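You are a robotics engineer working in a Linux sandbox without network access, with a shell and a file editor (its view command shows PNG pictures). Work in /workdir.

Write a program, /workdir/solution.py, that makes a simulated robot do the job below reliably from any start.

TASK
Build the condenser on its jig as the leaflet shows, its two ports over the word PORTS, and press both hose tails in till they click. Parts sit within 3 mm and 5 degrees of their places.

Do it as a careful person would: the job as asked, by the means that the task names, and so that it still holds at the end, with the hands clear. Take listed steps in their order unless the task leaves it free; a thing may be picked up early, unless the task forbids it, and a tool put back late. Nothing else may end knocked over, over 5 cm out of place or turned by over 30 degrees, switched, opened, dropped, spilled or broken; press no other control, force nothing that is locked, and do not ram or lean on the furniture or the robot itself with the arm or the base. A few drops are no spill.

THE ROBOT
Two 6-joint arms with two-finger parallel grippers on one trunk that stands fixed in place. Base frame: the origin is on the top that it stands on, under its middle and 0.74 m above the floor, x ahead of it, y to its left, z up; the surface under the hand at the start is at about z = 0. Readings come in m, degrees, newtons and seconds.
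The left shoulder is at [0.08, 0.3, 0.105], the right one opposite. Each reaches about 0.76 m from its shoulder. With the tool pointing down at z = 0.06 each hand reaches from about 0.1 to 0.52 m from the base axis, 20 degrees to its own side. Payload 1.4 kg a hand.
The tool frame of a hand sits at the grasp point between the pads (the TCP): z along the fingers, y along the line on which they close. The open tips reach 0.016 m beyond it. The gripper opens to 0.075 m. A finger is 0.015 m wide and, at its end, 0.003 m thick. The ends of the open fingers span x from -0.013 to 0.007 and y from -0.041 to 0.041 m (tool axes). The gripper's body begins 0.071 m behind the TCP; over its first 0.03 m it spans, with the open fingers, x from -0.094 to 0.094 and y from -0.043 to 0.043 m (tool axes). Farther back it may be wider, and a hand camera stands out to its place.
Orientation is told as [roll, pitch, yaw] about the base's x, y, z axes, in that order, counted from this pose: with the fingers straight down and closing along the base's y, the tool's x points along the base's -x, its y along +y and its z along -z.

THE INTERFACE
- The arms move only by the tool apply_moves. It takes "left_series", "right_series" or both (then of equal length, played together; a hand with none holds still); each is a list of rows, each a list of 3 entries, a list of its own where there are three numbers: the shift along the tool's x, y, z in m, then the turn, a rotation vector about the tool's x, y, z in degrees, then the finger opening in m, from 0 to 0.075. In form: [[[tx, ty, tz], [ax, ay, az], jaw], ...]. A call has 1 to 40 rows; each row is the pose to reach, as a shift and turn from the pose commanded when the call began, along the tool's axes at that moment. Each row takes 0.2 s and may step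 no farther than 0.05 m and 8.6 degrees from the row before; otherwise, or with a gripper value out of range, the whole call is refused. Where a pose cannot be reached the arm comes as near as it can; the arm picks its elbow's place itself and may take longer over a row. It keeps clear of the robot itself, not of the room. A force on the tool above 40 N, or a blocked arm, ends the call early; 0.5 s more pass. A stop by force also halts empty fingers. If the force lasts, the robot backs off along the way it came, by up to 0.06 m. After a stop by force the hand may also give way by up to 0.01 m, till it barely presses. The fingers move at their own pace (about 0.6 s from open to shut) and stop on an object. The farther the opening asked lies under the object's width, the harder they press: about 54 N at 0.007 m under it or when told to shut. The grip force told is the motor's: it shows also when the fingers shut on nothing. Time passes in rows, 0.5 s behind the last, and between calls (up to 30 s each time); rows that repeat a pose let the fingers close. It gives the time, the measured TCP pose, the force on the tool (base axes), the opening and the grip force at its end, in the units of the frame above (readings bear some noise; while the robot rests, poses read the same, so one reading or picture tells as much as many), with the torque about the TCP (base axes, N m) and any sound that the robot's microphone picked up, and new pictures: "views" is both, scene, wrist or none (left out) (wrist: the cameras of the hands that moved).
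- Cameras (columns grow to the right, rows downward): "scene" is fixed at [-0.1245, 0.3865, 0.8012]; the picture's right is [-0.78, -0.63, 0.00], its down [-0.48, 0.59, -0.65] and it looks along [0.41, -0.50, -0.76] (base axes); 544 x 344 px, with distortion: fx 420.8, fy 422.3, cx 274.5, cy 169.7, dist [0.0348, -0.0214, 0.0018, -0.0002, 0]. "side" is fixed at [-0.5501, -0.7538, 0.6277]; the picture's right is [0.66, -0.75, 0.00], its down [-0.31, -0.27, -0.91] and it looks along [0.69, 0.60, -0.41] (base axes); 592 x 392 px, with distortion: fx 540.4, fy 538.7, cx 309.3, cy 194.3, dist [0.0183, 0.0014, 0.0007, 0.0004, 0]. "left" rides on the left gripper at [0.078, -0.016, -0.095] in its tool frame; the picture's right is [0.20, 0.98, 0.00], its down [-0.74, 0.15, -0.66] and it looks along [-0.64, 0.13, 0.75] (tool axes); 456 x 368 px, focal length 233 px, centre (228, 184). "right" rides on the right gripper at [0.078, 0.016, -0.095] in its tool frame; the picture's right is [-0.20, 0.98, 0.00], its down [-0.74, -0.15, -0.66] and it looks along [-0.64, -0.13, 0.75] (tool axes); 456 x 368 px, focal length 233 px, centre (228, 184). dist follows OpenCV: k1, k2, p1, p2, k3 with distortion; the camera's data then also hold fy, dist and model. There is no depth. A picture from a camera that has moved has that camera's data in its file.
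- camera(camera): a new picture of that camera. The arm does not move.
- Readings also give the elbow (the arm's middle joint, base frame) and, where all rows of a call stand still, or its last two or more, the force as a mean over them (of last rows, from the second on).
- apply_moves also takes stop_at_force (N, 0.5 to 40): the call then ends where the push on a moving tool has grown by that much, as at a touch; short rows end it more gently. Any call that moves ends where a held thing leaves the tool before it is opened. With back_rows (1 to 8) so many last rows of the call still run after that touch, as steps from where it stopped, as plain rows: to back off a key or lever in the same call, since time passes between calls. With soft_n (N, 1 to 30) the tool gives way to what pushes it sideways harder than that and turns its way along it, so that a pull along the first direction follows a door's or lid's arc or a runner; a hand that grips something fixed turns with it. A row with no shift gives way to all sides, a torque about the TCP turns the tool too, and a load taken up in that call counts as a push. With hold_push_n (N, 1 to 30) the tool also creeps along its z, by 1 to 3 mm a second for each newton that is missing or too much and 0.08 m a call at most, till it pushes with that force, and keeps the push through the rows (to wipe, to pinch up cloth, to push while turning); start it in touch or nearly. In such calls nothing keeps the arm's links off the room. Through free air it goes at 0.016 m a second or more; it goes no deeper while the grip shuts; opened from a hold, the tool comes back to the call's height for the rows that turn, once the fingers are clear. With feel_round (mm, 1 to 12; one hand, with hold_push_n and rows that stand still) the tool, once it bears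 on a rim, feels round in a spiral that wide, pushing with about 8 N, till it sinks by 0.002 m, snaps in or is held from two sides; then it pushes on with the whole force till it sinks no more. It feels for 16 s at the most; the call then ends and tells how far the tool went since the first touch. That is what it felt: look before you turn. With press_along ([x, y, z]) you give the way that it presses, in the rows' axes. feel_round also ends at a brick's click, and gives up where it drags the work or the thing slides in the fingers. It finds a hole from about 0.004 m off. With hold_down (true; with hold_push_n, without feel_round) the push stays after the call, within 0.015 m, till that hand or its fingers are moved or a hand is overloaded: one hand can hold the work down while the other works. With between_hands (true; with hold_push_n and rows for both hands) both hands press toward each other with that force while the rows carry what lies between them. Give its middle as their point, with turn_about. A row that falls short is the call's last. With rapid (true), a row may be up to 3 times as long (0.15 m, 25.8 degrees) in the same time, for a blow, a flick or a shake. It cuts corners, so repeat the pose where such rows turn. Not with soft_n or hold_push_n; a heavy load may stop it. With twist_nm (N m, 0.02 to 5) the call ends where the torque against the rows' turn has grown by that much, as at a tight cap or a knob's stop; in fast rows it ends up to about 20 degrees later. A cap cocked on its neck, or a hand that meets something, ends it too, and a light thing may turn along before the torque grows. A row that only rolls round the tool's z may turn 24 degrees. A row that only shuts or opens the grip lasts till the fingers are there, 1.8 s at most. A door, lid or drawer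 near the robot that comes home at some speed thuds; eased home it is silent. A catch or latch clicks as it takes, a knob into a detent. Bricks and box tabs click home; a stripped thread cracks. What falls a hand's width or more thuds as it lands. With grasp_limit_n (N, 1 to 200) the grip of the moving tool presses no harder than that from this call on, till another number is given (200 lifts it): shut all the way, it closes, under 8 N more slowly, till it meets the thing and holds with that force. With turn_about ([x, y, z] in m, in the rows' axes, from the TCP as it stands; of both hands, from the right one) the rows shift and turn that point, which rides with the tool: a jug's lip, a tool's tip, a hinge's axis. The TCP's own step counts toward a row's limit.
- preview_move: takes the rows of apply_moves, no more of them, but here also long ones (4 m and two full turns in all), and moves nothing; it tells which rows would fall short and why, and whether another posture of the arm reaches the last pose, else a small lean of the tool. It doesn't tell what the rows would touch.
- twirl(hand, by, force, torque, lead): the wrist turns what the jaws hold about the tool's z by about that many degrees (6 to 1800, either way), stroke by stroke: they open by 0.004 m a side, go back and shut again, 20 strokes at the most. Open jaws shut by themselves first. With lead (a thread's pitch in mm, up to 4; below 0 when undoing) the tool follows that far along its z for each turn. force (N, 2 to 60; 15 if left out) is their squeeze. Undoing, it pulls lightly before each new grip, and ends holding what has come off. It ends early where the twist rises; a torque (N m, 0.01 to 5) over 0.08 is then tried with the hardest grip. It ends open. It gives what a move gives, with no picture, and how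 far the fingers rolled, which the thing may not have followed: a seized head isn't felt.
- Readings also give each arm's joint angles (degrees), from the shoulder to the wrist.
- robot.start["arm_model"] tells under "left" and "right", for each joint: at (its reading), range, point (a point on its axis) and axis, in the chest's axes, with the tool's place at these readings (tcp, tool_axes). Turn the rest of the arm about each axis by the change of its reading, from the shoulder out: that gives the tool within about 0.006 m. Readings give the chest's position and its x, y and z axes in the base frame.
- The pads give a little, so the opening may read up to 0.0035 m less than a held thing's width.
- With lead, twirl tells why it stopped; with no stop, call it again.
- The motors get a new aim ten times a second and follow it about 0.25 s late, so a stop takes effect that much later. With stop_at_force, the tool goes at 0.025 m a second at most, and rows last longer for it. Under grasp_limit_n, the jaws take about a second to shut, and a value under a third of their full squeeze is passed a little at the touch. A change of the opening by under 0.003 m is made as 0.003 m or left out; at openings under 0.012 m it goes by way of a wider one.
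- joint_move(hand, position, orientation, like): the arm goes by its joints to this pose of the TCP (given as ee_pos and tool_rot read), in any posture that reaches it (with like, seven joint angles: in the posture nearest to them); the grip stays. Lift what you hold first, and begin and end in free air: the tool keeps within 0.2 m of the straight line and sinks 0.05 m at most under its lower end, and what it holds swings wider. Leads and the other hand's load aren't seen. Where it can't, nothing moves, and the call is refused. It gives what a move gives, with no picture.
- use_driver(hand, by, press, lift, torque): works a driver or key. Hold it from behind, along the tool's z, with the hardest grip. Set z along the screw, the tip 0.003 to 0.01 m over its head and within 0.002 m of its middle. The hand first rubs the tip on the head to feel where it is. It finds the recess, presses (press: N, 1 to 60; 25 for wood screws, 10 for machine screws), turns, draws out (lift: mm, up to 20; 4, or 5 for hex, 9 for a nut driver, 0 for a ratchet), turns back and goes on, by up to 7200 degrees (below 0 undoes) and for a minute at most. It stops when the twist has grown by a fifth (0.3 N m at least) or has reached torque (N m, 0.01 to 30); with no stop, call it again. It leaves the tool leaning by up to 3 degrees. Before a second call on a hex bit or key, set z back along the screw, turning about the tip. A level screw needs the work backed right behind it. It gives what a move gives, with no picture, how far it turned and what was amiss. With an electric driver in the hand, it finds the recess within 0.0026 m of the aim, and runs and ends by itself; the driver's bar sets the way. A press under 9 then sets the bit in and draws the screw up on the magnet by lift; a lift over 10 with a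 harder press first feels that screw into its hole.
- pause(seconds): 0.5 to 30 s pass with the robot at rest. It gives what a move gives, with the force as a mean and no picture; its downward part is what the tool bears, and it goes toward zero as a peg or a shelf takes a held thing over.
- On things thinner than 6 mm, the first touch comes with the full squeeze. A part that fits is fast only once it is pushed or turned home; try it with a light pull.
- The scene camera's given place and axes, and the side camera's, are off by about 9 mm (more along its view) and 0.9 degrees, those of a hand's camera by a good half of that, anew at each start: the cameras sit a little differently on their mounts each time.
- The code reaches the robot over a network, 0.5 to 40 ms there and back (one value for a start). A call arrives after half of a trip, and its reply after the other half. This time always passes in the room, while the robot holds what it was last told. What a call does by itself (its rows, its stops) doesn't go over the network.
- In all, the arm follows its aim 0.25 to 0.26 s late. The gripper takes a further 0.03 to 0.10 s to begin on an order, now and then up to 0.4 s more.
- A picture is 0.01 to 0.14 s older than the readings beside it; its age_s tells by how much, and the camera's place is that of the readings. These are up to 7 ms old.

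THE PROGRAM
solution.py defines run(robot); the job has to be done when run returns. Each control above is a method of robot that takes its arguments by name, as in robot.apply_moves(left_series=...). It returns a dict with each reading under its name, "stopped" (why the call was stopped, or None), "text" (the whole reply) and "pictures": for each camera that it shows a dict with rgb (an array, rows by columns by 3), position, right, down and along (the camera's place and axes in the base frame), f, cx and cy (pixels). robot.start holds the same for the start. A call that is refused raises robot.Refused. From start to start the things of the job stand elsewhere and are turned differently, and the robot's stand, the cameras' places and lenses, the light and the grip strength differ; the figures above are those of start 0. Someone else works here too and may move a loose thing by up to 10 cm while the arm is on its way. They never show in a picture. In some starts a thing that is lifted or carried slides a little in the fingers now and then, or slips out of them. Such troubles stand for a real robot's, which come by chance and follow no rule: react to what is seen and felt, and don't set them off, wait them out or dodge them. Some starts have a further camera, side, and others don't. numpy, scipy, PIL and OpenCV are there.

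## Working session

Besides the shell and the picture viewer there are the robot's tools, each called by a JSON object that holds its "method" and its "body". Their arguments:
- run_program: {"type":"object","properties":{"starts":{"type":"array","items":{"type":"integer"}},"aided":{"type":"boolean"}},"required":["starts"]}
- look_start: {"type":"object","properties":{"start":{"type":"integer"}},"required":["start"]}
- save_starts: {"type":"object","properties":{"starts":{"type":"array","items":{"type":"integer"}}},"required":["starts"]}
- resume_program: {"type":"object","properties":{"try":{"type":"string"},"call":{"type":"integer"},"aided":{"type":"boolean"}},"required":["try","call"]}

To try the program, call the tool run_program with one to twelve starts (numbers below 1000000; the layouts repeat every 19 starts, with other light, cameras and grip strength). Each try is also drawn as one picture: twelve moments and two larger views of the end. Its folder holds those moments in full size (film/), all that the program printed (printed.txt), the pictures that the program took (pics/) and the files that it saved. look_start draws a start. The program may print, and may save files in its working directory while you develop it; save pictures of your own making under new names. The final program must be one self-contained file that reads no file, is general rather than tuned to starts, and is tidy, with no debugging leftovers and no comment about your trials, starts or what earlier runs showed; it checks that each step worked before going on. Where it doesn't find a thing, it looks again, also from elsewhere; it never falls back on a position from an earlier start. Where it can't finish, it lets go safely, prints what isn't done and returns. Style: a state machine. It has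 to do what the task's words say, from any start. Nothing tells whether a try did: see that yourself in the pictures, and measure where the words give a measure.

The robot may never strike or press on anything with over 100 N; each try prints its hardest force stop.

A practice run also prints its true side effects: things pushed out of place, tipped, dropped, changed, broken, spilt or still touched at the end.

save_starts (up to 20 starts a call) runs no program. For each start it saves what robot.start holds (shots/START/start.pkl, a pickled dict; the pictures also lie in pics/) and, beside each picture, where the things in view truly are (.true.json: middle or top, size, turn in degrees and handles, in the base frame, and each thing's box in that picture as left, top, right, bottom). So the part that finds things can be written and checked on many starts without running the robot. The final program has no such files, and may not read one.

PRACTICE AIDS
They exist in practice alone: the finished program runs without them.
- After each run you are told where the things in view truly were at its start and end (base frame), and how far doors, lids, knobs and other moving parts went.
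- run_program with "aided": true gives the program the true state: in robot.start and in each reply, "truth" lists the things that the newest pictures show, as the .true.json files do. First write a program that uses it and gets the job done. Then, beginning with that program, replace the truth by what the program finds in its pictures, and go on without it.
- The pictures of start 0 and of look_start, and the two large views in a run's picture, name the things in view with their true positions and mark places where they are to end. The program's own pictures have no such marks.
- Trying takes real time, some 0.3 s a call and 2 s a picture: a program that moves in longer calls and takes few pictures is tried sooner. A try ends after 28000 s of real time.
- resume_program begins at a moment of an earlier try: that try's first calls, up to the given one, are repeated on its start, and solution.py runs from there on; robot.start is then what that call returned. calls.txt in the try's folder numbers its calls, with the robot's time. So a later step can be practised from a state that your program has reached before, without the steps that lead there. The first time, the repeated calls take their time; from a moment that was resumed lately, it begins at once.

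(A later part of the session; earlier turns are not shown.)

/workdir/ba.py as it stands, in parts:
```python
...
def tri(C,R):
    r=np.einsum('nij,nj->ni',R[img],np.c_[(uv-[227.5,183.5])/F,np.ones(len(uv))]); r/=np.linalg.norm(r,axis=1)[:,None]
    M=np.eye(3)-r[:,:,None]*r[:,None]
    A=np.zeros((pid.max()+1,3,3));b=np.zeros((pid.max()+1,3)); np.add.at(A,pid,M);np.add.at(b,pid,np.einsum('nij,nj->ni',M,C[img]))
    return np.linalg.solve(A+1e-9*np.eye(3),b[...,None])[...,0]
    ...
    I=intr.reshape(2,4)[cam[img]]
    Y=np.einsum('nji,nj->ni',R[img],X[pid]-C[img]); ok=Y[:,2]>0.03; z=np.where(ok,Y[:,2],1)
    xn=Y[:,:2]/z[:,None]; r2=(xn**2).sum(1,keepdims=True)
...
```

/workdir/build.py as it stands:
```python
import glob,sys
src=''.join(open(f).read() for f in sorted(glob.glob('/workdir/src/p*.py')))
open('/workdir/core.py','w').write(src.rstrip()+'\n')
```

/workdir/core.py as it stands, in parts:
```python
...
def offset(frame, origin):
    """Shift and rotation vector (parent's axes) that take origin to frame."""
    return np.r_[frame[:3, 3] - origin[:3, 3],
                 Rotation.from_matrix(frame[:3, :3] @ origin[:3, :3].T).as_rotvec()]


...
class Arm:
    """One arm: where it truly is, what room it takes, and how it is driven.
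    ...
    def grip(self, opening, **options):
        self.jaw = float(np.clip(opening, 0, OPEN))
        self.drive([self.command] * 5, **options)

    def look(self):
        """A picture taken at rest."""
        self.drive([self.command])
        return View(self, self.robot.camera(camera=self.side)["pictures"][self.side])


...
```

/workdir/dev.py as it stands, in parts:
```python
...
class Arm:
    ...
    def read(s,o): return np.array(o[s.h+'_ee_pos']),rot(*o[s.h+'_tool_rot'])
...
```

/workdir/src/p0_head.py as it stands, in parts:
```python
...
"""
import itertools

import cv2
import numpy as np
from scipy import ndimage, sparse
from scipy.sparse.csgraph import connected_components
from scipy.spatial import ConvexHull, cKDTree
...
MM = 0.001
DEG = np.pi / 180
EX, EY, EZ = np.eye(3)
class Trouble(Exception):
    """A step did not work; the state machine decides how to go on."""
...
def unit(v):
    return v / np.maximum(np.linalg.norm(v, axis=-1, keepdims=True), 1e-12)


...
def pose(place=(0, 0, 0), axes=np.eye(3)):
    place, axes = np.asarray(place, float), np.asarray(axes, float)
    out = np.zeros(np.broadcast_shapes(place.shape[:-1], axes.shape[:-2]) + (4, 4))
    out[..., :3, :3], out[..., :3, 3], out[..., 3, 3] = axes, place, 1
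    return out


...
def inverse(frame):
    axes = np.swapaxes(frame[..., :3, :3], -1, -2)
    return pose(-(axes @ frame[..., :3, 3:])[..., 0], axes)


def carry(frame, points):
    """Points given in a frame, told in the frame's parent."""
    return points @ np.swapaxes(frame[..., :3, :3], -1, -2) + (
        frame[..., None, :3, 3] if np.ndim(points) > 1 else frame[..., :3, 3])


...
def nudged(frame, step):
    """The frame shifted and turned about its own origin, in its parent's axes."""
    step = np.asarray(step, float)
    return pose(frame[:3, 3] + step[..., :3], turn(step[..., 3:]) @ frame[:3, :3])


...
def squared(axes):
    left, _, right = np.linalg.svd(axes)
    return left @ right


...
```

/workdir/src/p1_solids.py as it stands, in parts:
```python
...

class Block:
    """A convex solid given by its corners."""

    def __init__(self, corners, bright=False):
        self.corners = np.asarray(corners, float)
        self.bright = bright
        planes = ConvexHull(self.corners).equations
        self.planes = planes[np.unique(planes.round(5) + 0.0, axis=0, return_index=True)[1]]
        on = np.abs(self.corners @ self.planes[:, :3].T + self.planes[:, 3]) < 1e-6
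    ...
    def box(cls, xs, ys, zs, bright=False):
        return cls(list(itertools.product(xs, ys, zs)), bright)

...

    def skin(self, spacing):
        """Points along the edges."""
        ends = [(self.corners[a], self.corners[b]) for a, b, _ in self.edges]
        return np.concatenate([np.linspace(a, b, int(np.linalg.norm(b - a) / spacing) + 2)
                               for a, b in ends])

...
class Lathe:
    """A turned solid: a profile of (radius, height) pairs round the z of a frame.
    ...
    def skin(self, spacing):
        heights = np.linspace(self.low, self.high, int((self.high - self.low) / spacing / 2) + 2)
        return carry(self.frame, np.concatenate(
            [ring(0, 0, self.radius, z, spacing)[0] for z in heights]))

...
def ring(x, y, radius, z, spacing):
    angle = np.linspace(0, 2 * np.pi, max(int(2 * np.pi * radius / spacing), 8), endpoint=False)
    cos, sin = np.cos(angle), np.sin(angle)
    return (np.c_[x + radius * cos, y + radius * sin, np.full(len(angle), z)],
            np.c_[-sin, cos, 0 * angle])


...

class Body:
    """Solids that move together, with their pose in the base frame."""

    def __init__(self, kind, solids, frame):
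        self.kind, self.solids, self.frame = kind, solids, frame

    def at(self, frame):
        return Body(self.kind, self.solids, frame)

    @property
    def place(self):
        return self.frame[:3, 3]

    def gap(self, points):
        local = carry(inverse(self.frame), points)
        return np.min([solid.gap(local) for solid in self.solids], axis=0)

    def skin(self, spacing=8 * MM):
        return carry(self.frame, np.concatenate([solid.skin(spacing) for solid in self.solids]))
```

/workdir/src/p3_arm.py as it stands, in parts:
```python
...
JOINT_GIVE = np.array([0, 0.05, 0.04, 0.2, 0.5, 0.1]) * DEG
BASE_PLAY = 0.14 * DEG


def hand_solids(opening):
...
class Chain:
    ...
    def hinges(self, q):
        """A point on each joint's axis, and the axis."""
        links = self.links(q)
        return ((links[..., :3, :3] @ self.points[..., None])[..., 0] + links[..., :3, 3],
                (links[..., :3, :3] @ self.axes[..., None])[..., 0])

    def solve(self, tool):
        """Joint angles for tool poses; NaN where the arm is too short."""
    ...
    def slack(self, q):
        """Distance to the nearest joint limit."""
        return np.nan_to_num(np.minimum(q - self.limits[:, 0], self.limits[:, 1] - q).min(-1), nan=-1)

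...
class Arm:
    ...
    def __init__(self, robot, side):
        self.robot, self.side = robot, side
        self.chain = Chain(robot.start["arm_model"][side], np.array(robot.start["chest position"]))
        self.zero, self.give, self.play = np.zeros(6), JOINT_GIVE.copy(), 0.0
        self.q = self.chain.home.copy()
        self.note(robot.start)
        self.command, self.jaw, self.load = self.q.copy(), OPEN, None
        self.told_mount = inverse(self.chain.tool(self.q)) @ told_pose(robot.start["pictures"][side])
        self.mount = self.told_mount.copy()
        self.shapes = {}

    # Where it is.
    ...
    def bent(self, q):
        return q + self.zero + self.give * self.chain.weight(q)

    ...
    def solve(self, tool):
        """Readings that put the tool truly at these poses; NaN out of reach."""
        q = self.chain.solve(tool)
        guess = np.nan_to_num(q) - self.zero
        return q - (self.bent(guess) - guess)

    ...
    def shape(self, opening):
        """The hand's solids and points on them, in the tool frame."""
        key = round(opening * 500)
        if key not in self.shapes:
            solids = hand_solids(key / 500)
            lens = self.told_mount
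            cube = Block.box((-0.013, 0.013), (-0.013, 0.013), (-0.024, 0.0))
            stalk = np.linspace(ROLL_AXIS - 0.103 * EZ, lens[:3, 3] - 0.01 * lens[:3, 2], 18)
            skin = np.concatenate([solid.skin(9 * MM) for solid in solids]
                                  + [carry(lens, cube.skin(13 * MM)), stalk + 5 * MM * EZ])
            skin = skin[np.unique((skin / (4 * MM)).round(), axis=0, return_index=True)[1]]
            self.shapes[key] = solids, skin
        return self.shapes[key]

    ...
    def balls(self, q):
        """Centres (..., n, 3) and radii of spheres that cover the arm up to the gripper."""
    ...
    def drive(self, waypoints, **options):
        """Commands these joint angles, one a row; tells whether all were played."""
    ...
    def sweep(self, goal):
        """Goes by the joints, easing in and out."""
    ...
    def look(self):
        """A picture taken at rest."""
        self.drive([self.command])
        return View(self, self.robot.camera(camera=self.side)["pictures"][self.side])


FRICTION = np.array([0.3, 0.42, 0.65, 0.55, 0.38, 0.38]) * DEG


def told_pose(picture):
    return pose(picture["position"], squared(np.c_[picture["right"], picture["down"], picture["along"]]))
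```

View /workdir/v/a.png

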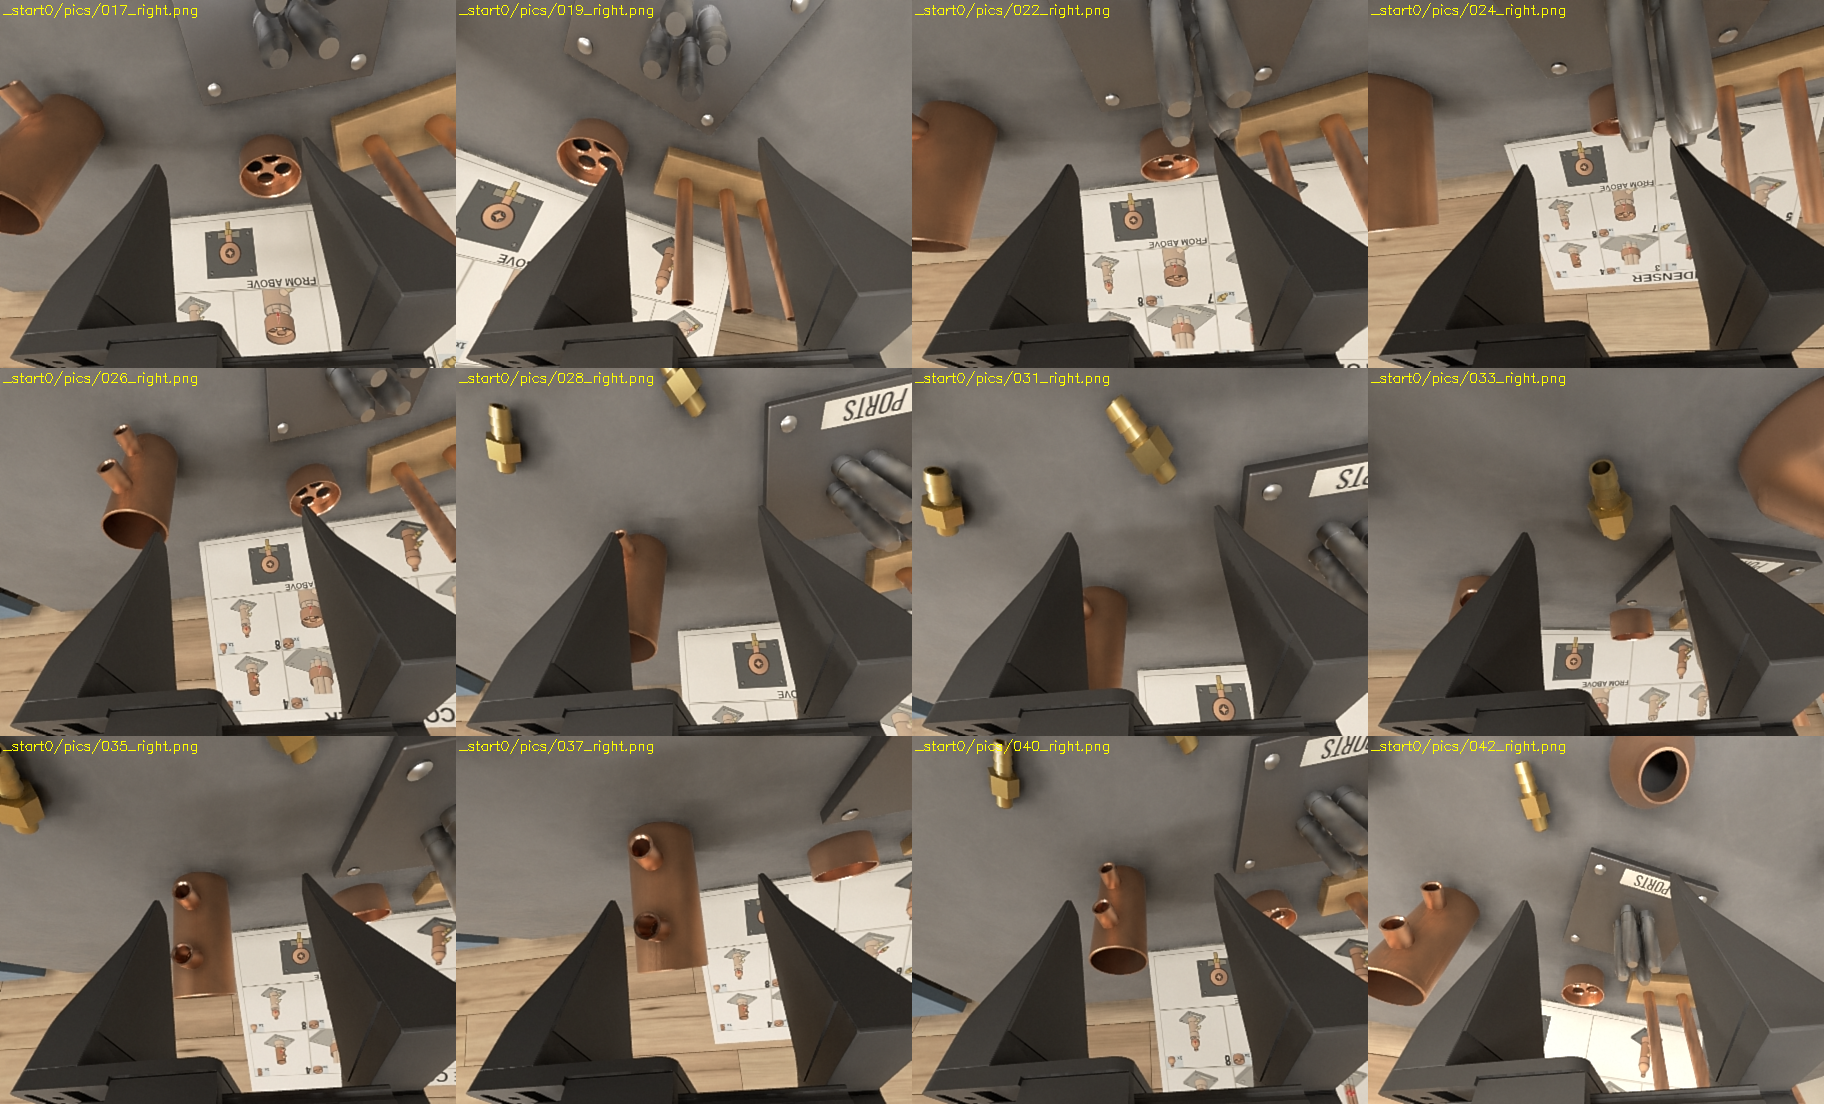

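```bash
cd /workdir && cat opt_survey.py | head -50 && python3 - <<'E'
import re
p='src/p0_head.py'; s=open(p).read()
s=s.replace("import connected_components","import connected_components, dijkstra").replace("import itertools\n","import itertools\nfrom functools import cached_property\n")
open(p,'w').write(s)
p='src/p1_solids.py'; s=open(p).read()
s=s[:s.index("class Body:")]+'''class Body:
    """Solids that move together, with their pose in the base frame."""

    def __init__(self, kind, solids, frame=np.eye(4)):
        self.kind, self.solids, self.frame = kind, solids, frame

    def at(self, frame):
        return Body(self.kind, self.solids, frame)

    @property
    def place(self):
        return self.frame[:3, 3]

    def gap(self, points):
        local = carry(inverse(self.frame), points)
        return np.min([solid.gap(local) for solid in self.solids], axis=0)

    def skin(self):
        return carry(self.frame, np.concatenate([solid.skin for solid in self.solids]))

    def ball(self):
        """Centre and radius of a sphere round it."""
        skin = self.skin()
        centre = (skin.min(0) + skin.max(0)) / 2
        return centre, np.linalg.norm(skin - centre, axis=1).max()

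    def hit(self, eye, rays):
        eye, rays = carry(inverse(self.frame), eye), rays @ self.frame[:3, :3]
        return np.min([solid.hit(eye, rays) for solid in self.solids], axis=0)

'''
s=s.replace('''    def skin(self, spacing):
        """Points along the edges."""''','''    @cached_property
    def skin(self):
        """Points along the edges."""''').replace("int(np.linalg.norm(b - a) / spacing) + 2","int(np.linalg.norm(b - a) / SPACING) + 2")
s=s.replace('''    def skin(self, spacing):
        heights = np.linspace(self.low, self.high, int((self.high - self.low) / spacing / 2) + 2)''','''    @cached_property
    def skin(self):
        heights = np.linspace(self.low, self.high, int((self.high - self.low) / SPACING / 2) + 2)''').replace("ring(0, 0, self.radius, z, spacing)[0]","ring(0, 0, self.radius, z, SPACING)[0]")
s=s.replace("class Block:","SPACING = 9 * MM      # of the points that stand for a solid's skin\n\n\nclass Block:",1)
open(p,'w').write(s)
p='src/p3_arm.py'; s=open(p).read()
s=s.replace("BASE_PLAY = 0.14 * DEG\n","BASE_PLAY = 0.14 * DEG\nFRICTION = np.array([0.3, 0.42, 0.65, 0.55, 0.38, 0.38]) * DEG      # how far each joint lags\n")
s=s.replace("FRICTION = np.array([0.3, 0.42, 0.65, 0.55, 0.38, 0.38]) * DEG\n\n\n","")
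s=s.replace('''            cube = Block.box((-0.013, 0.013), (-0.013, 0.013), (-0.024, 0.0))
''','''            cube = Block.box((-0.013, 0.013), (-0.013, 0.013), (-0.024, 0.0))
''').replace('''[solid.skin(9 * MM) for solid in solids]
                                  + [carry(lens, cube.skin(13 * MM)), stalk + 5 * MM * EZ])''','''[solid.skin for solid in solids]
                                  + [carry(lens, cube.skin), stalk + 5 * MM * EZ])''')
s=s.replace('''        self.drive([self.command])
        return View(self, self.robot.camera(camera=self.side)["pictures"][self.side])''','''        self.drive([self.command], views="wrist")
        return View(self, self.reply["pictures"][self.side])''')
s=s.replace("self.shapes = {}\n","self.shapes, self.other = {}, None\n")
open(p,'w').write(s)
E
cat > src/p4_room.py <<'E'

# -------------------------------------------------------- room and routes

LEVERS = np.array([0.45, 0.45, 0.4, 0.25, 0.2, 0.13])     # m that the hand goes per rad
MARGIN = 0.025


def travel(a, b):
    return np.linalg.norm((a - b) * LEVERS, axis=-1)


def post(x, y, radius, height):
    return Body("post", [Lathe([(0, 0), (radius, 0), (radius, height), (0, height)], bright=False)],
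                pose((x, y, 0)))


def gaps(bodies, points):
    """Distance of each point from the nearest body; exact up to about 0.1 m."""
    flat = points.reshape(-1, 3)
    gap = np.full(len(flat), 0.1)
    low, high = flat.min(0), flat.max(0)
    for body in bodies:
        skin = body.skin()
        least, most = skin.min(0) - 0.08, skin.max(0) + 0.08
        if np.all(least < high) and np.all(most > low):
            near = np.flatnonzero(np.all((flat > least) & (flat < most), axis=1))
            gap[near] = np.minimum(gap[near], body.gap(flat[near]))
    return gap.reshape(points.shape[:-1])


def apart(points, centres, radii):
    """Distance of each point from the nearest sphere."""
    squares = (np.sum(points ** 2, -1)[..., None] + np.sum(centres ** 2, -1)[..., None, :]
               - 2 * points @ np.swapaxes(centres, -1, -2))
    return (np.sqrt(np.maximum(squares, 0)) - radii).min(-1)


class Room:
    """What stands about, and ways for the arms between it."""

    def __init__(self, arms):
        self.feet = [post(*arm.chain.points[0, :2], 0.055, 0.12) for arm in arms]
        self.fixed = [post(-0.02, 0, 0.06, 0.05), post(-0.02, 0, 0.03, 0.9)]
        self.things = []
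        self.chance = np.random.default_rng(0)

    def clearance(self, arm, q, opening, load, ignore=(), other=True):
        """Least distance of an arm, its hand and its load from all else, for each q."""
        cloud = arm.cloud(q, opening, load)
        centres, radii = arm.balls(q)
        bodies = self.fixed + [thing for thing in self.things if thing not in ignore]
        found = [gaps(bodies + self.feet, cloud), cloud[..., 2], FAR_WALL - cloud[..., 0],
                 gaps(bodies, centres) - radii, centres[..., 2] - radii + 0.02,
                 apart(cloud[..., ::3, :], centres[..., :5, :], radii[:5])]
        if other:
            mate = arm.other
            its_cloud = mate.cloud(mate.q, mate.width, mate.load)
            its_balls = mate.balls(mate.q)
            found += [apart(cloud[..., ::3, :], *its_balls) - 0.015,
                      apart(centres, *its_balls) - radii - 0.015,
                      apart(its_cloud[::3], centres, radii) - 0.015,
                      cKDTree(its_cloud).query(cloud[..., ::2, :], distance_upper_bound=0.08)[0] - 0.015]
        return np.min([gap.min(-1) for gap in found], axis=0)

    def route(self, arm, goal):
        """Joint angles to go through to the goal: the shortest free way in a random map."""
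        ends = np.array([arm.q, goal])

        def clearance(q):
            return self.clearance(arm, q, max(arm.jaw, arm.width), arm.load)

        def free(q):
            eased = at_ends - 2 * MM + 0.2 * travel(q[:, None], ends)
            return clearance(q) >= np.minimum(eased.min(1), MARGIN)

        def passable(a, b):
            way = np.linspace(a, b, int(travel(a, b) / 0.012) + 3)[1:-1]
            return free(way[len(way) // 6::len(way) // 3 + 1]).all() and free(way).all()

        at_ends = clearance(ends)
        if passable(*ends):
            return ends[1:]
        for spread in (0.12, 0.3, 0.6):
            share = np.clip(self.chance.uniform(-0.4, 1.4, (150, 1)), 0, 1)
            nodes = ends[0] + share * (ends[1] - ends[0])
            nodes += self.chance.normal(size=nodes.shape) * self.chance.uniform(0.2, 1, share.shape) * spread
            nodes[:, 1] -= self.chance.uniform(0, 2 * spread, len(nodes))
            nodes = nodes[arm.chain.slack(nodes) > 3 * DEG]
            nodes = np.r_[ends, nodes[free(nodes)]]
            cost, good = travel(nodes[:, None], nodes) + 0.05, set()
            for _ in range(120):
                before = dijkstra(cost, indices=1, return_predecessors=True)[1]
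                if before[0] < 0:
                    break
                path = [0]
                while path[-1] != 1:
                    path.append(before[path[-1]])
                for leg in zip(path, path[1:]):
                    if leg not in good and not passable(*nodes[list(leg)]):
                        cost[leg] = cost[leg[::-1]] = 0
                        break
                    good.add(leg)
                else:
                    return nodes[path[1:]]
        raise Trouble(f"the {arm.side} arm has no free way")

    def go(self, arm, goal):
        for q in self.route(arm, goal):
            arm.sweep(q)


FAR_WALL = 0.75

E
cat > src/p5_view.py <<'E'

# ---------------------------------------------------------------- pictures

class View:
    """A hand camera's picture, with how both arms stood when it was taken."""

    def __init__(self, arm, picture):
        self.arm, self.rgb = arm, np.asarray(picture["rgb"])
        self.focal, self.centre = picture["f"], np.array([picture["cx"], picture["cy"]]) - 0.5
        self.q, self.width = arm.q.copy(), arm.width
        self.told_mount = inverse(arm.chain.tool(arm.q)) @ told_pose(picture)
        self.stray = arm.play * np.eye(6)[0]      # of the joints from their calibration
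        self.mate = arm.other.q.copy(), arm.other.width
        self.locate()

    def locate(self):
        self.joints = self.arm.bent(self.q) + self.stray
        self.tool = self.arm.chain.tool(self.joints)
        self.eye = self.tool @ self.arm.mount

    def twists(self):
        """How the camera shifts and turns with each joint: 6 by 6."""
        points, axes = self.arm.chain.hinges(self.joints)
        return np.c_[np.cross(axes, self.eye[:3, 3] - points), axes].T

    def project(self, points):
        """Pixels and depths of points."""
        local = (points - self.eye[:3, 3]) @ self.eye[:3, :3]
        depth = local[..., 2]
        return self.centre + self.focal * local[..., :2] / np.maximum(depth, 1e-3)[..., None], depth

    def rays(self, pixels):
        flat = (pixels - self.centre) / self.focal
        return unit(np.concatenate([flat, np.ones_like(flat[..., :1])], -1)) @ self.eye[:3, :3].T

    def paint(self, mask, corners):
        """Marks the convex hull of points in a mask."""
        pixels, depth = self.project(corners)
        if np.sum(depth > 0.01) > 2:
            pixels = np.clip(pixels[depth > 0.01], -4000, 4000).round().astype(np.int32)
            cv2.fillConvexPoly(mask, cv2.convexHull(pixels), 1)

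    @cached_property
    def hidden(self):
        """Where the robot itself is in the picture."""
        own, far = np.zeros((2,) + self.rgb.shape[:2], np.uint8)
        for solid in self.arm.shape(self.width)[0]:
            self.paint(own, carry(self.tool, solid.corners))
        mate, (q, width) = self.arm.other, self.mate
        tool = mate.chain.tool(mate.bent(q))
        for solid in mate.shape(width)[0]:
            self.paint(far, carry(tool, solid.corners))
        lens = carry(tool, mate.mount[:3, 3])
        centres, radii = mate.balls(q)
        stalk = np.linspace(centres[-1], lens, 12)
        for centre, radius in zip(np.r_[centres, stalk], np.r_[radii, [0.009] * 11, 0.02]):
            self.paint(far, centre + radius * BALL)
        return cv2.dilate(own, np.ones((7, 7), np.uint8)) | cv2.dilate(far, np.ones((5, 5), np.uint8))

    def features(self):
        grey = cv2.cvtColor(self.rgb, cv2.COLOR_RGB2GRAY)
        free = 255 * (1 - cv2.dilate(self.hidden, np.ones((21, 21), np.uint8)))
        sift = cv2.SIFT_create(900, contrastThreshold=0.012, enable_precise_upscale=True)
        keys, marks = sift.detectAndCompute(grey, free)
        if len(keys) < 2:
            return np.zeros((0, 2)), np.zeros((0, 128), np.float32)
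        return np.array([key.pt for key in keys]), np.sqrt(marks / marks.sum(1, keepdims=True))


BALL = unit(np.array([p for p in itertools.product((-1, 0, 1), repeat=3) if any(p)], float))


# ------------------------------------------------------------- calibration

JOINT_SCATTER = np.array([0.1, 0.07, 0.07, 0.07, 0.07, 0.07]) * DEG


def tracks(views):
    """Spots of the room that several views show: view, spot and pixel of each sighting."""
    pixels, marks = zip(*(view.features() for view in views))
    first = np.cumsum([0] + [len(found) for found in pixels])
    links = [np.zeros((0, 2), int)]
    for a, b in itertools.combinations(range(len(views)), 2):
        if min(len(marks[a]), len(marks[b])) < 12:
            continue
        distance = np.sqrt(np.maximum(2 - 2 * marks[a] @ marks[b].T, 0))
        best, second = np.partition(distance, 1, axis=1)[:, :2].T
        here = np.flatnonzero(best < 0.78 * second)
        there = distance[here].argmin(1)
        if len(here) < 12:
            continue
        flat = [(pixels[k][index] - views[k].centre) / views[k].focal for k, index in ((a, here), (b, there))]
        agree = cv2.findEssentialMat(*flat, np.eye(3), cv2.USAC_MAGSAC, 0.999, 1 / views[a].focal)[1]
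        if agree is not None and agree.sum() >= 12:
            links.append(np.c_[first[a] + here, first[b] + there][agree.ravel() > 0])
    links = np.concatenate(links)
    graph = sparse.coo_matrix((np.ones(len(links)), links.T), shape=(first[-1],) * 2)
    spot = connected_components(graph, directed=False)[1]
    seen_in = np.repeat(np.arange(len(views)), np.diff(first))
    sightings = np.bincount(spot)
    witnesses = np.bincount(np.unique(spot * len(views) + seen_in) // len(views))
    keep = ((witnesses >= 3) & (witnesses >= 0.8 * sightings))[spot]
    return seen_in[keep], np.unique(spot[keep], return_inverse=True)[1], np.concatenate(pixels)[keep]


def summed(index, values):
    total = np.zeros((index.max() + 1,) + values.shape[1:])
    np.add.at(total, index, values)
    return total


def calibrate(arms, views):
    """Finds the joints' zeros and the cameras' mounts by bundle adjustment.

    Returns how many sightings each view has that agree with the result."""
    seen_in, spot, pixels = tracks(views)
    if len(spot) < 100:
        return np.zeros(len(views))
    for arm in arms:
        told = np.array([view.told_mount for view in views if view.arm is arm])
        arm.told_mount = pose(np.median(told[:, :3, 3], axis=0), squared(told[:, :3, :3].mean(0)))
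    own = np.r_[[2.5 * DEG] * 6, [4 * MM] * 3, [0.5 * DEG] * 3, 0.4 * JOINT_GIVE + 1e-6]
    prior = np.r_[np.tile(own, len(arms)), np.tile(JOINT_SCATTER, len(views))] ** -2.0
    guess = np.zeros(len(prior))
    shared, strays = guess[:18 * len(arms)].reshape(-1, 18), guess[18 * len(arms):].reshape(-1, 6)
    plays = [view.stray[0] * np.eye(6)[0] for view in views]
    focal, centre = views[0].focal, views[0].centre
    for step, tolerance in enumerate([30, 20, 12, 8, 5, 3, 2, 1.5, 1, 1, 0.7, 0.7] + [0.5] * 8):
        for arm, values in zip(arms, shared):
            arm.zero, arm.give = values[:6].copy(), JOINT_GIVE + values[12:]
            arm.mount = nudged(arm.told_mount, values[6:12])
        by_guess = np.zeros((len(views), 6, len(guess)))
        for k, view in enumerate(views):
            view.stray = plays[k] + strays[k]
            view.locate()
            twists, column = view.twists(), 18 * arms.index(view.arm)
            by_guess[k, :, column:column + 18] = np.c_[
                twists, np.kron(np.eye(2), view.tool[:3, :3]), twists * view.arm.chain.weight(view.q)]
            by_guess[k, :, shared.size + 6 * k:shared.size + 6 * k + 6] = twists
        eyes = np.array([view.eye for view in views])[seen_in]
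        if step < 9:
            rays = unit(np.einsum("nij,nj->ni", eyes[:, :3, :3], np.c_[(pixels - centre) / focal, 0 * spot + 1]))
            across = np.eye(3) - rays[:, :, None] * rays[:, None]
            spots = np.linalg.solve(summed(spot, across) + 1e-9 * np.eye(3),
                                    summed(spot, across @ eyes[:, :3, 3:]))[..., 0]
        sight = spots[spot] - eyes[:, :3, 3]
        local = np.einsum("nji,nj->ni", eyes[:, :3, :3], sight)
        depth = np.maximum(local[:, 2:], 0.05)
        miss = centre + focal * local[:, :2] / depth - pixels
        size = np.linalg.norm(miss, axis=1)
        weight = (local[:, 2] > 0.05) / (tolerance ** 2 + size ** 2)
        by_local = focal / depth[..., None] * np.concatenate(
            [np.broadcast_to(np.eye(2), (len(spot), 2, 2)), -(local[:, :2] / depth)[..., None]], 2)
        by_spot = by_local @ np.swapaxes(eyes[:, :3, :3], 1, 2)
        slopes = np.concatenate([-by_spot, np.cross(by_spot, sight[:, None]), by_spot, miss[..., None]], 2)
        normal = np.swapaxes(slopes, 1, 2) @ slopes * weight[:, None, None]
        cameras = np.zeros((len(views), 6, 10))
        np.add.at(cameras, seen_in, normal[:, :6])
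        by_spots = summed(spot, normal[:, 6:9])
        loose = np.linalg.inv(by_spots[:, :, 6:9] + 10 * np.eye(3))
        tie = np.zeros((len(spots), len(views), 6, 3))
        np.add.at(tie, (spot, seen_in), normal[:, :6, 6:9])
        tie = tie.reshape(len(spots), -1, 3)
        passed = tie @ loose
        stiffness = sparse.block_diag(list(cameras[:, :, :6])).toarray() - np.tensordot(passed, tie, ([0, 2], [0, 2]))
        pull = cameras[:, :, 9].ravel() - np.einsum("pij,pj->i", passed, by_spots[:, :, 9])
        by_guess = by_guess.reshape(-1, len(guess))
        change = -np.linalg.solve(by_guess.T @ stiffness @ by_guess + np.diag(prior),
                                  by_guess.T @ pull + prior * guess)
        guess += change
        spots -= (loose @ (by_spots[:, :, 9] + (by_guess @ change) @ tie)[..., None])[..., 0]
    return np.bincount(seen_in, size < 1, len(views))

E
python3 build.py && python3 -c "import core"
```

```text
from core import *
import pickle,types
np.set_printoptions(precision=3,suppress=True,linewidth=200)
d=pickle.load(open('shots/0/start.pkl','rb'))
AR=[Arm(types.SimpleNamespace(start=d),h) for h in ('right','left')]
rng=np.random.default_rng(1)
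q=rng.uniform([-70,-60,40,10,35,-112],[105,45,140,85,145,112],(60000,6))*DEG
A=AR[0]; T=A.chain.tool(q); q=q[(T[:,2,3]>0.17)&(T[:,2,3]<0.33)&((T@A.mount)[:,2,2]<-0.25)]
ok=[]
for k in range(0,len(q),500):
    c=A.cloud(q[k:k+500],0.0,None); b,r=A.balls(q[k:k+500])
    P=np.concatenate([c,b],1); R=np.r_[np.zeros(c.shape[1]),r]
    good=(c[...,2].min(1)>0.162)&((P[...,0]+R<0.44+0.25*P[...,2]-0.03)|(P[...,2]-R>0.31)).all(1)&((P[...,1]+R).max(1)<0.12)&((P[...,1]-R).min(1)>-0.56)&((np.hypot(P[...,0]+0.02,P[...,1])-R).min(1)>0.11)&((P[...,0]+R).max(1)<0.6)
    ok.append(good)
q=q[np.concatenate(ok)][:5000]; print(len(q))
g=np.array([(x,y,0.03) for x in np.arange(0.05,0.63,0.03) for y in np.arange(-0.56,0.44,0.03)])
g=g[(np.hypot(g[:,0]-0.06,abs(g[:,1])-0.3)>0.08)&(np.hypot(g[:,0],g[:,1])>0.08)&~((g[:,0]>0.53)&(g[:,1]>-0.35)&(g[:,1]<0.0))]
wt=np.where((g[:,0]<0.5)&(g[:,1]>-0.45)&(g[:,1]<0.36),1,0.5)+3*(np.hypot(g[:,0]-0.3,g[:,1]+0.09)<0.1)
leaf=np.array([(0.54+0.36*z,y,z) for y in np.linspace(-0.27,0.07,4) for z in (0.05,0.13,0.21)]+[(0.78,y,z) for y in (-0.6,-0.4,0.25,0.45) for z in (0.05,0.25)])
def vis(C,P):
    Y=carry(inverse(C),P); uv=Y[...,:2]/np.maximum(Y[...,2:],1e-3)*232.6+[227.5,183.5]
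    return (uv[...,0]>12)&(uv[...,0]<444)&(uv[...,1]>12)&(uv[...,1]<330)&(uv[...,1]<135+1.6*abs(uv[...,0]-228))&(Y[...,2]>0.05),Y
info=0;Is=[]
for A in AR:
    C=A.chain.tool(q)@A.mount; v,Y=vis(C,g); dv=g[None]-C[:,None,:3,3]; n=unit(dv)
    info=info+(v/np.maximum(np.linalg.norm(dv,axis=2),0.2)**2*0.09)[...,None,None]*(np.eye(3)-n[...,None]*n[...,None,:])
    v,Y=vis(C,leaf); pt,ax=A.chain.hinges(q)
    Jp=np.zeros(Y.shape[:2]+(2,3)); Jp[...,0,0]=Jp[...,1,1]=1/Y[...,2]; Jp[...,2]=-Y[...,:2]/Y[...,2:]**2
    JX=Jp@np.swapaxes(C[:,None,:3,:3],-1,-2)*232.6*v[...,None,None]
    Jq=-JX@np.swapaxes(np.cross(ax[:,None],leaf[None,:,None]-pt[:,None]),-1,-2)
    Jm=np.concatenate([-JX@C[:,None,:3,:3],np.cross(JX,(leaf[None]-C[:,None,:3,3])[:,:,None])@C[:,None,:3,:3]],-1)
    Jf=np.zeros(Y.shape[:2]+(2,24+3*len(leaf))); o=12*len(Is); Jf[...,o:o+6]=Jq; Jf[...,o+6:o+12]=Jm
    for k in range(len(leaf)): Jf[:,k,:,24+3*k:27+3*k]=JX[:,k]
    Jf=Jf.reshape(len(q),-1,Jf.shape[-1])/0.3; Jq=Jq.reshape(len(q),-1,6)/0.3*0.07*DEG
    Is.append((np.swapaxes(Jf,1,2)@np.linalg.solve(np.eye(Jf.shape[1])+Jq@np.swapaxes(Jq,1,2),Jf)).astype(np.float32))
I=Is[0]+Is[1]; del Is
P0=np.diag(np.r_[np.tile([1/(1.5*DEG)**2]*6+[1/0.004**2]*3+[1/(0.4*DEG)**2]*3,2),np.ones(3*len(leaf))])
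A=AR[0]; qq=A.chain.solve(pose([0.32,-0.09,0.12])@pointing(0.7,0.6)); pt,ax=A.chain.hinges(qq)
G=np.r_[np.cross(ax,np.array([0.32,-0.09,0.12])-pt).T*1000,ax.T/DEG*4]
def cov(S): return (np.log(np.linalg.eigvalsh(S+0.02*np.eye(3))[...,0].clip(0,1.5))*wt).sum(-1)/wt.sum()
def cal(H): Cc=np.linalg.inv(H)[...,:6,:6]; return np.einsum('ij,...jk,ik->...',G,Cc,G)
n=12; sel=list(rng.choice(len(q),n))
for sweep in range(4):
    for k in range(n):
        rest=sel[:k]+sel[k+1:]; c=np.r_[rng.choice(len(q),700),sel[k]]
        sc=cov(info[rest].sum(0)+info[c])-0.4*np.log(cal(P0+I[rest].sum(0)+I[c]))
        sel[k]=c[np.argmax(sc)]
    print(sweep,cov(info[sel].sum(0)),cal(P0+I[sel].sum(0)),np.sqrt(np.diag(G@np.linalg.inv(P0+I[sel].sum(0))[:6,:6]@G.T)),flush=True)
Q=np.round(q[sel]/DEG); 
home=np.array([0,-3,83,70,90,0]); best=None
```

```bash
cd /workdir && cat > devkit.py <<'E'
"""dev only: pickling of job state, drawing"""
import sys,pickle,time,types,io
sys.path.insert(0,'/workdir')
from core import *
import core
np.set_printoptions(precision=2,suppress=True,linewidth=200)
class Rob:
    def __init__(s,robot): s._r=robot; s.start=robot.start; s.Refused=robot.Refused; s.n=0; s.log=[]
    def __getattr__(s,name):
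        f=getattr(s._r,name)
        def call(**kw):
            o=f(**kw); s.n+=1
            s.log.append((name,kw,{k:v for k,v in o.items() if k!='pictures'})); return o
        return call
class _P(pickle.Pickler):
    def persistent_id(s,o): return 'robot' if isinstance(o,Rob) or type(o).__name__=='NoRob' else None
class NoRob: pass
def save(obj,f):
    with open(f,'wb') as h: _P(h).dump(obj)
def load(f,robot=None):
    class U(pickle.Unpickler):
        def persistent_load(s,p): return robot or NoRob()
    return U(open(f,'rb')).load()
def _vstate(s): return {k:v for k,v in s.__dict__.items() if k not in ('hidden','colours','warmth','slopes','maps')}
core.View.__getstate__=_vstate
def _astate(s): return {**s.__dict__,'shapes':{},'reply':{k:v for k,v in s.reply.items() if k!='pictures'}}
core.Arm.__getstate__=_astate
E
cat > solution.py <<'E'
import sys; sys.path.insert(0,'/workdir')
from devkit import *
SURVEY=np.array([[97,-47,118,80,108,105],[29,31,44,82,45,111],[-22,-13,127,12,42,109],[53,-12,104,62,67,-19],[30,22,60,73,68,-54],[46,28,47,73,76,-57],[23,14,88,82,134,-103],[28,-16,118,29,72,-97],[36,-60,115,82,108,-80],[12,-60,132,84,136,-89],[-40,-13,102,83,71,-85],[-21,16,48,84,85,-69]])*DEG
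PARK=np.array([0,-3,83,70,90,0])*DEG
def run(robot):
    t0=time.time(); robot=Rob(robot)
    arms=[Arm(robot,s) for s in ('right','left')]
    arms[0].other,arms[1].other=arms[1],arms[0]
    room=Room(arms); views=[]
    for a in arms: a.sweep(PARK); a.grip(0)
    room.things=[Body('zone',[Block.box((0.0,0.8),(-0.7,0.7),(0,0.13))]),Body('leaf',[Block([(x,y,z) for y in(-0.5,0.3) for x,z in((0.42,0),(0.5,0.28),(0.8,0.28),(0.8,0))])])]
    for a in arms:
        for q in SURVEY:
            t=time.process_time(); way=room.route(a,q); print(a.side,len(way),round(time.process_time()-t,2),end='; ')
            for w in way: a.sweep(w)
            q1=a.q.copy(); views.append(a.look()); print(np.degrees(a.q-q),np.degrees(a.q-q1))
        room.go(a,PARK)
    save((arms,views,robot.log),'survey.pkl')
    t=time.process_time(); n=calibrate(arms,views); print(n,time.process_time()-t)
    for a in arms: print(np.degrees(a.zero),offset(a.mount,a.told_mount)*np.r_[[1000]*3,[57.3]*3],np.degrees(a.give))
    print('wall',t0,time.time())
E
python3 - <<'E'
from devkit import *
import pickle
d=pickle.load(open('shots/0/start.pkl','rb'))
arms=[Arm(types.SimpleNamespace(start=d),s) for s in ('right','left')]
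arms[0].other,arms[1].other=arms[1],arms[0]
from solution import SURVEY,PARK
room=Room(arms)
room.things=[Body('zone',[Block.box((0.0,0.8),(-0.7,0.7),(0,0.13))]),Body('leaf',[Block([(x,y,z) for y in(-0.5,0.3) for x,z in((0.42,0),(0.5,0.28),(0.8,0.28),(0.8,0))])])]
for a in arms: a.q=PARK; a.jaw=a.width=0
for a in arms:
    print(room.clearance(a,np.r_[[PARK],SURVEY],0,None)*1000)
    for q in list(SURVEY)+[PARK]:
        t=time.time(); w=room.route(a,q); print(len(w),round(time.time()-t,2),end='; '); a.q=q
E
```

```text
[-75.1 -75.1 -75.1 -75.1 -75.1 -75.1 -75.1 -75.1 -75.1 -75.1 -75.1 -75.1 -75.1]Traceback (most recent call last):
  File "<stdin>", line 13, in <module>
  File "/workdir/core.py", line 628, in route
    raise Trouble(f"the {arm.side} arm has no free way")
core.Trouble: the right arm has no free way
```

```bash
cd /workdir && python3 - <<'E'
p='src/p4_room.py'; s=open(p).read()
s=s.replace("""cloud[..., 2], FAR_WALL - cloud[..., 0],
                 gaps(bodies, centres) - radii, centres[..., 2] - radii + 0.02,""","""cloud[..., 2] - self.floor, FAR_WALL - cloud[..., 0],
                 (np.minimum(gaps(bodies, centres), centres[..., 2]) - radii)[..., 1:],""")
s=s.replace("        self.things = []\n","        self.things = []\n        self.floor = 0.0      # the hands stay above it\n")
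s=s.replace("\n\nFAR_WALL = 0.75\n","").replace("MARGIN = 0.025\n","MARGIN = 0.025\nFAR_WALL = 0.75\n")
s=s.replace("gap = np.full(len(flat), 0.1)","gap = np.full(len(flat), 0.2)").replace("exact up to about 0.1 m","exact up to 0.08 m")
open(p,'w').write(s)
s=open('solution.py').read()
s=s.replace("room.things=[Body('zone',[Block.box((0.0,0.8),(-0.7,0.7),(0,0.13))]),","room.floor=0.135; room.things=[")
open('solution.py','w').write(s)
E
python3 build.py; python3 - <<'E'
from devkit import *
import pickle
d=pickle.load(open('shots/0/start.pkl','rb'))
arms=[Arm(types.SimpleNamespace(start=d),s) for s in ('right','left')]
arms[0].other,arms[1].other=arms[1],arms[0]
from solution import SURVEY,PARK
room=Room(arms); room.floor=0.135
room.things=[Body('leaf',[Block([(x,y,z) for y in(-0.5,0.3) for x,z in((0.42,0),(0.5,0.28),(0.8,0.28),(0.8,0))])])]
for a in arms: a.q=PARK; a.jaw=a.width=0
for a in arms:
    print(room.clearance(a,np.r_[[PARK],SURVEY],0,None)*1000)
    for q in list(SURVEY)+[PARK]:
        t=time.time(); w=room.route(a,q); print(len(w),round(time.time()-t,2),end='; '); a.q=q
E
```

```text
[71.66 61.83 41.43 35.96 35.75 43.19 86.77 33.84 61.53 87.9  43.26 30.77 63.04]
1 0.04; 2 0.57; 2 0.25; 1 0.02; 1 0.02; 1 0.01; 2 0.1; 2 0.09; 1 0.02; 1 0.01; 1 0.02; 1 0.02; 1 0.01; [71.72 61.87 41.35 35.95 35.74 44.25 87.24 33.83 61.49 87.9  46.96 30.76 76.83]
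1 0.03; 2 0.65; 2 0.27; 1 0.02; 1 0.02; 1 0.01; 2 0.08; 2 0.08; 1 0.02; 1 0.01; 1 0.02; 1 0.01; 1 0.01; 
```

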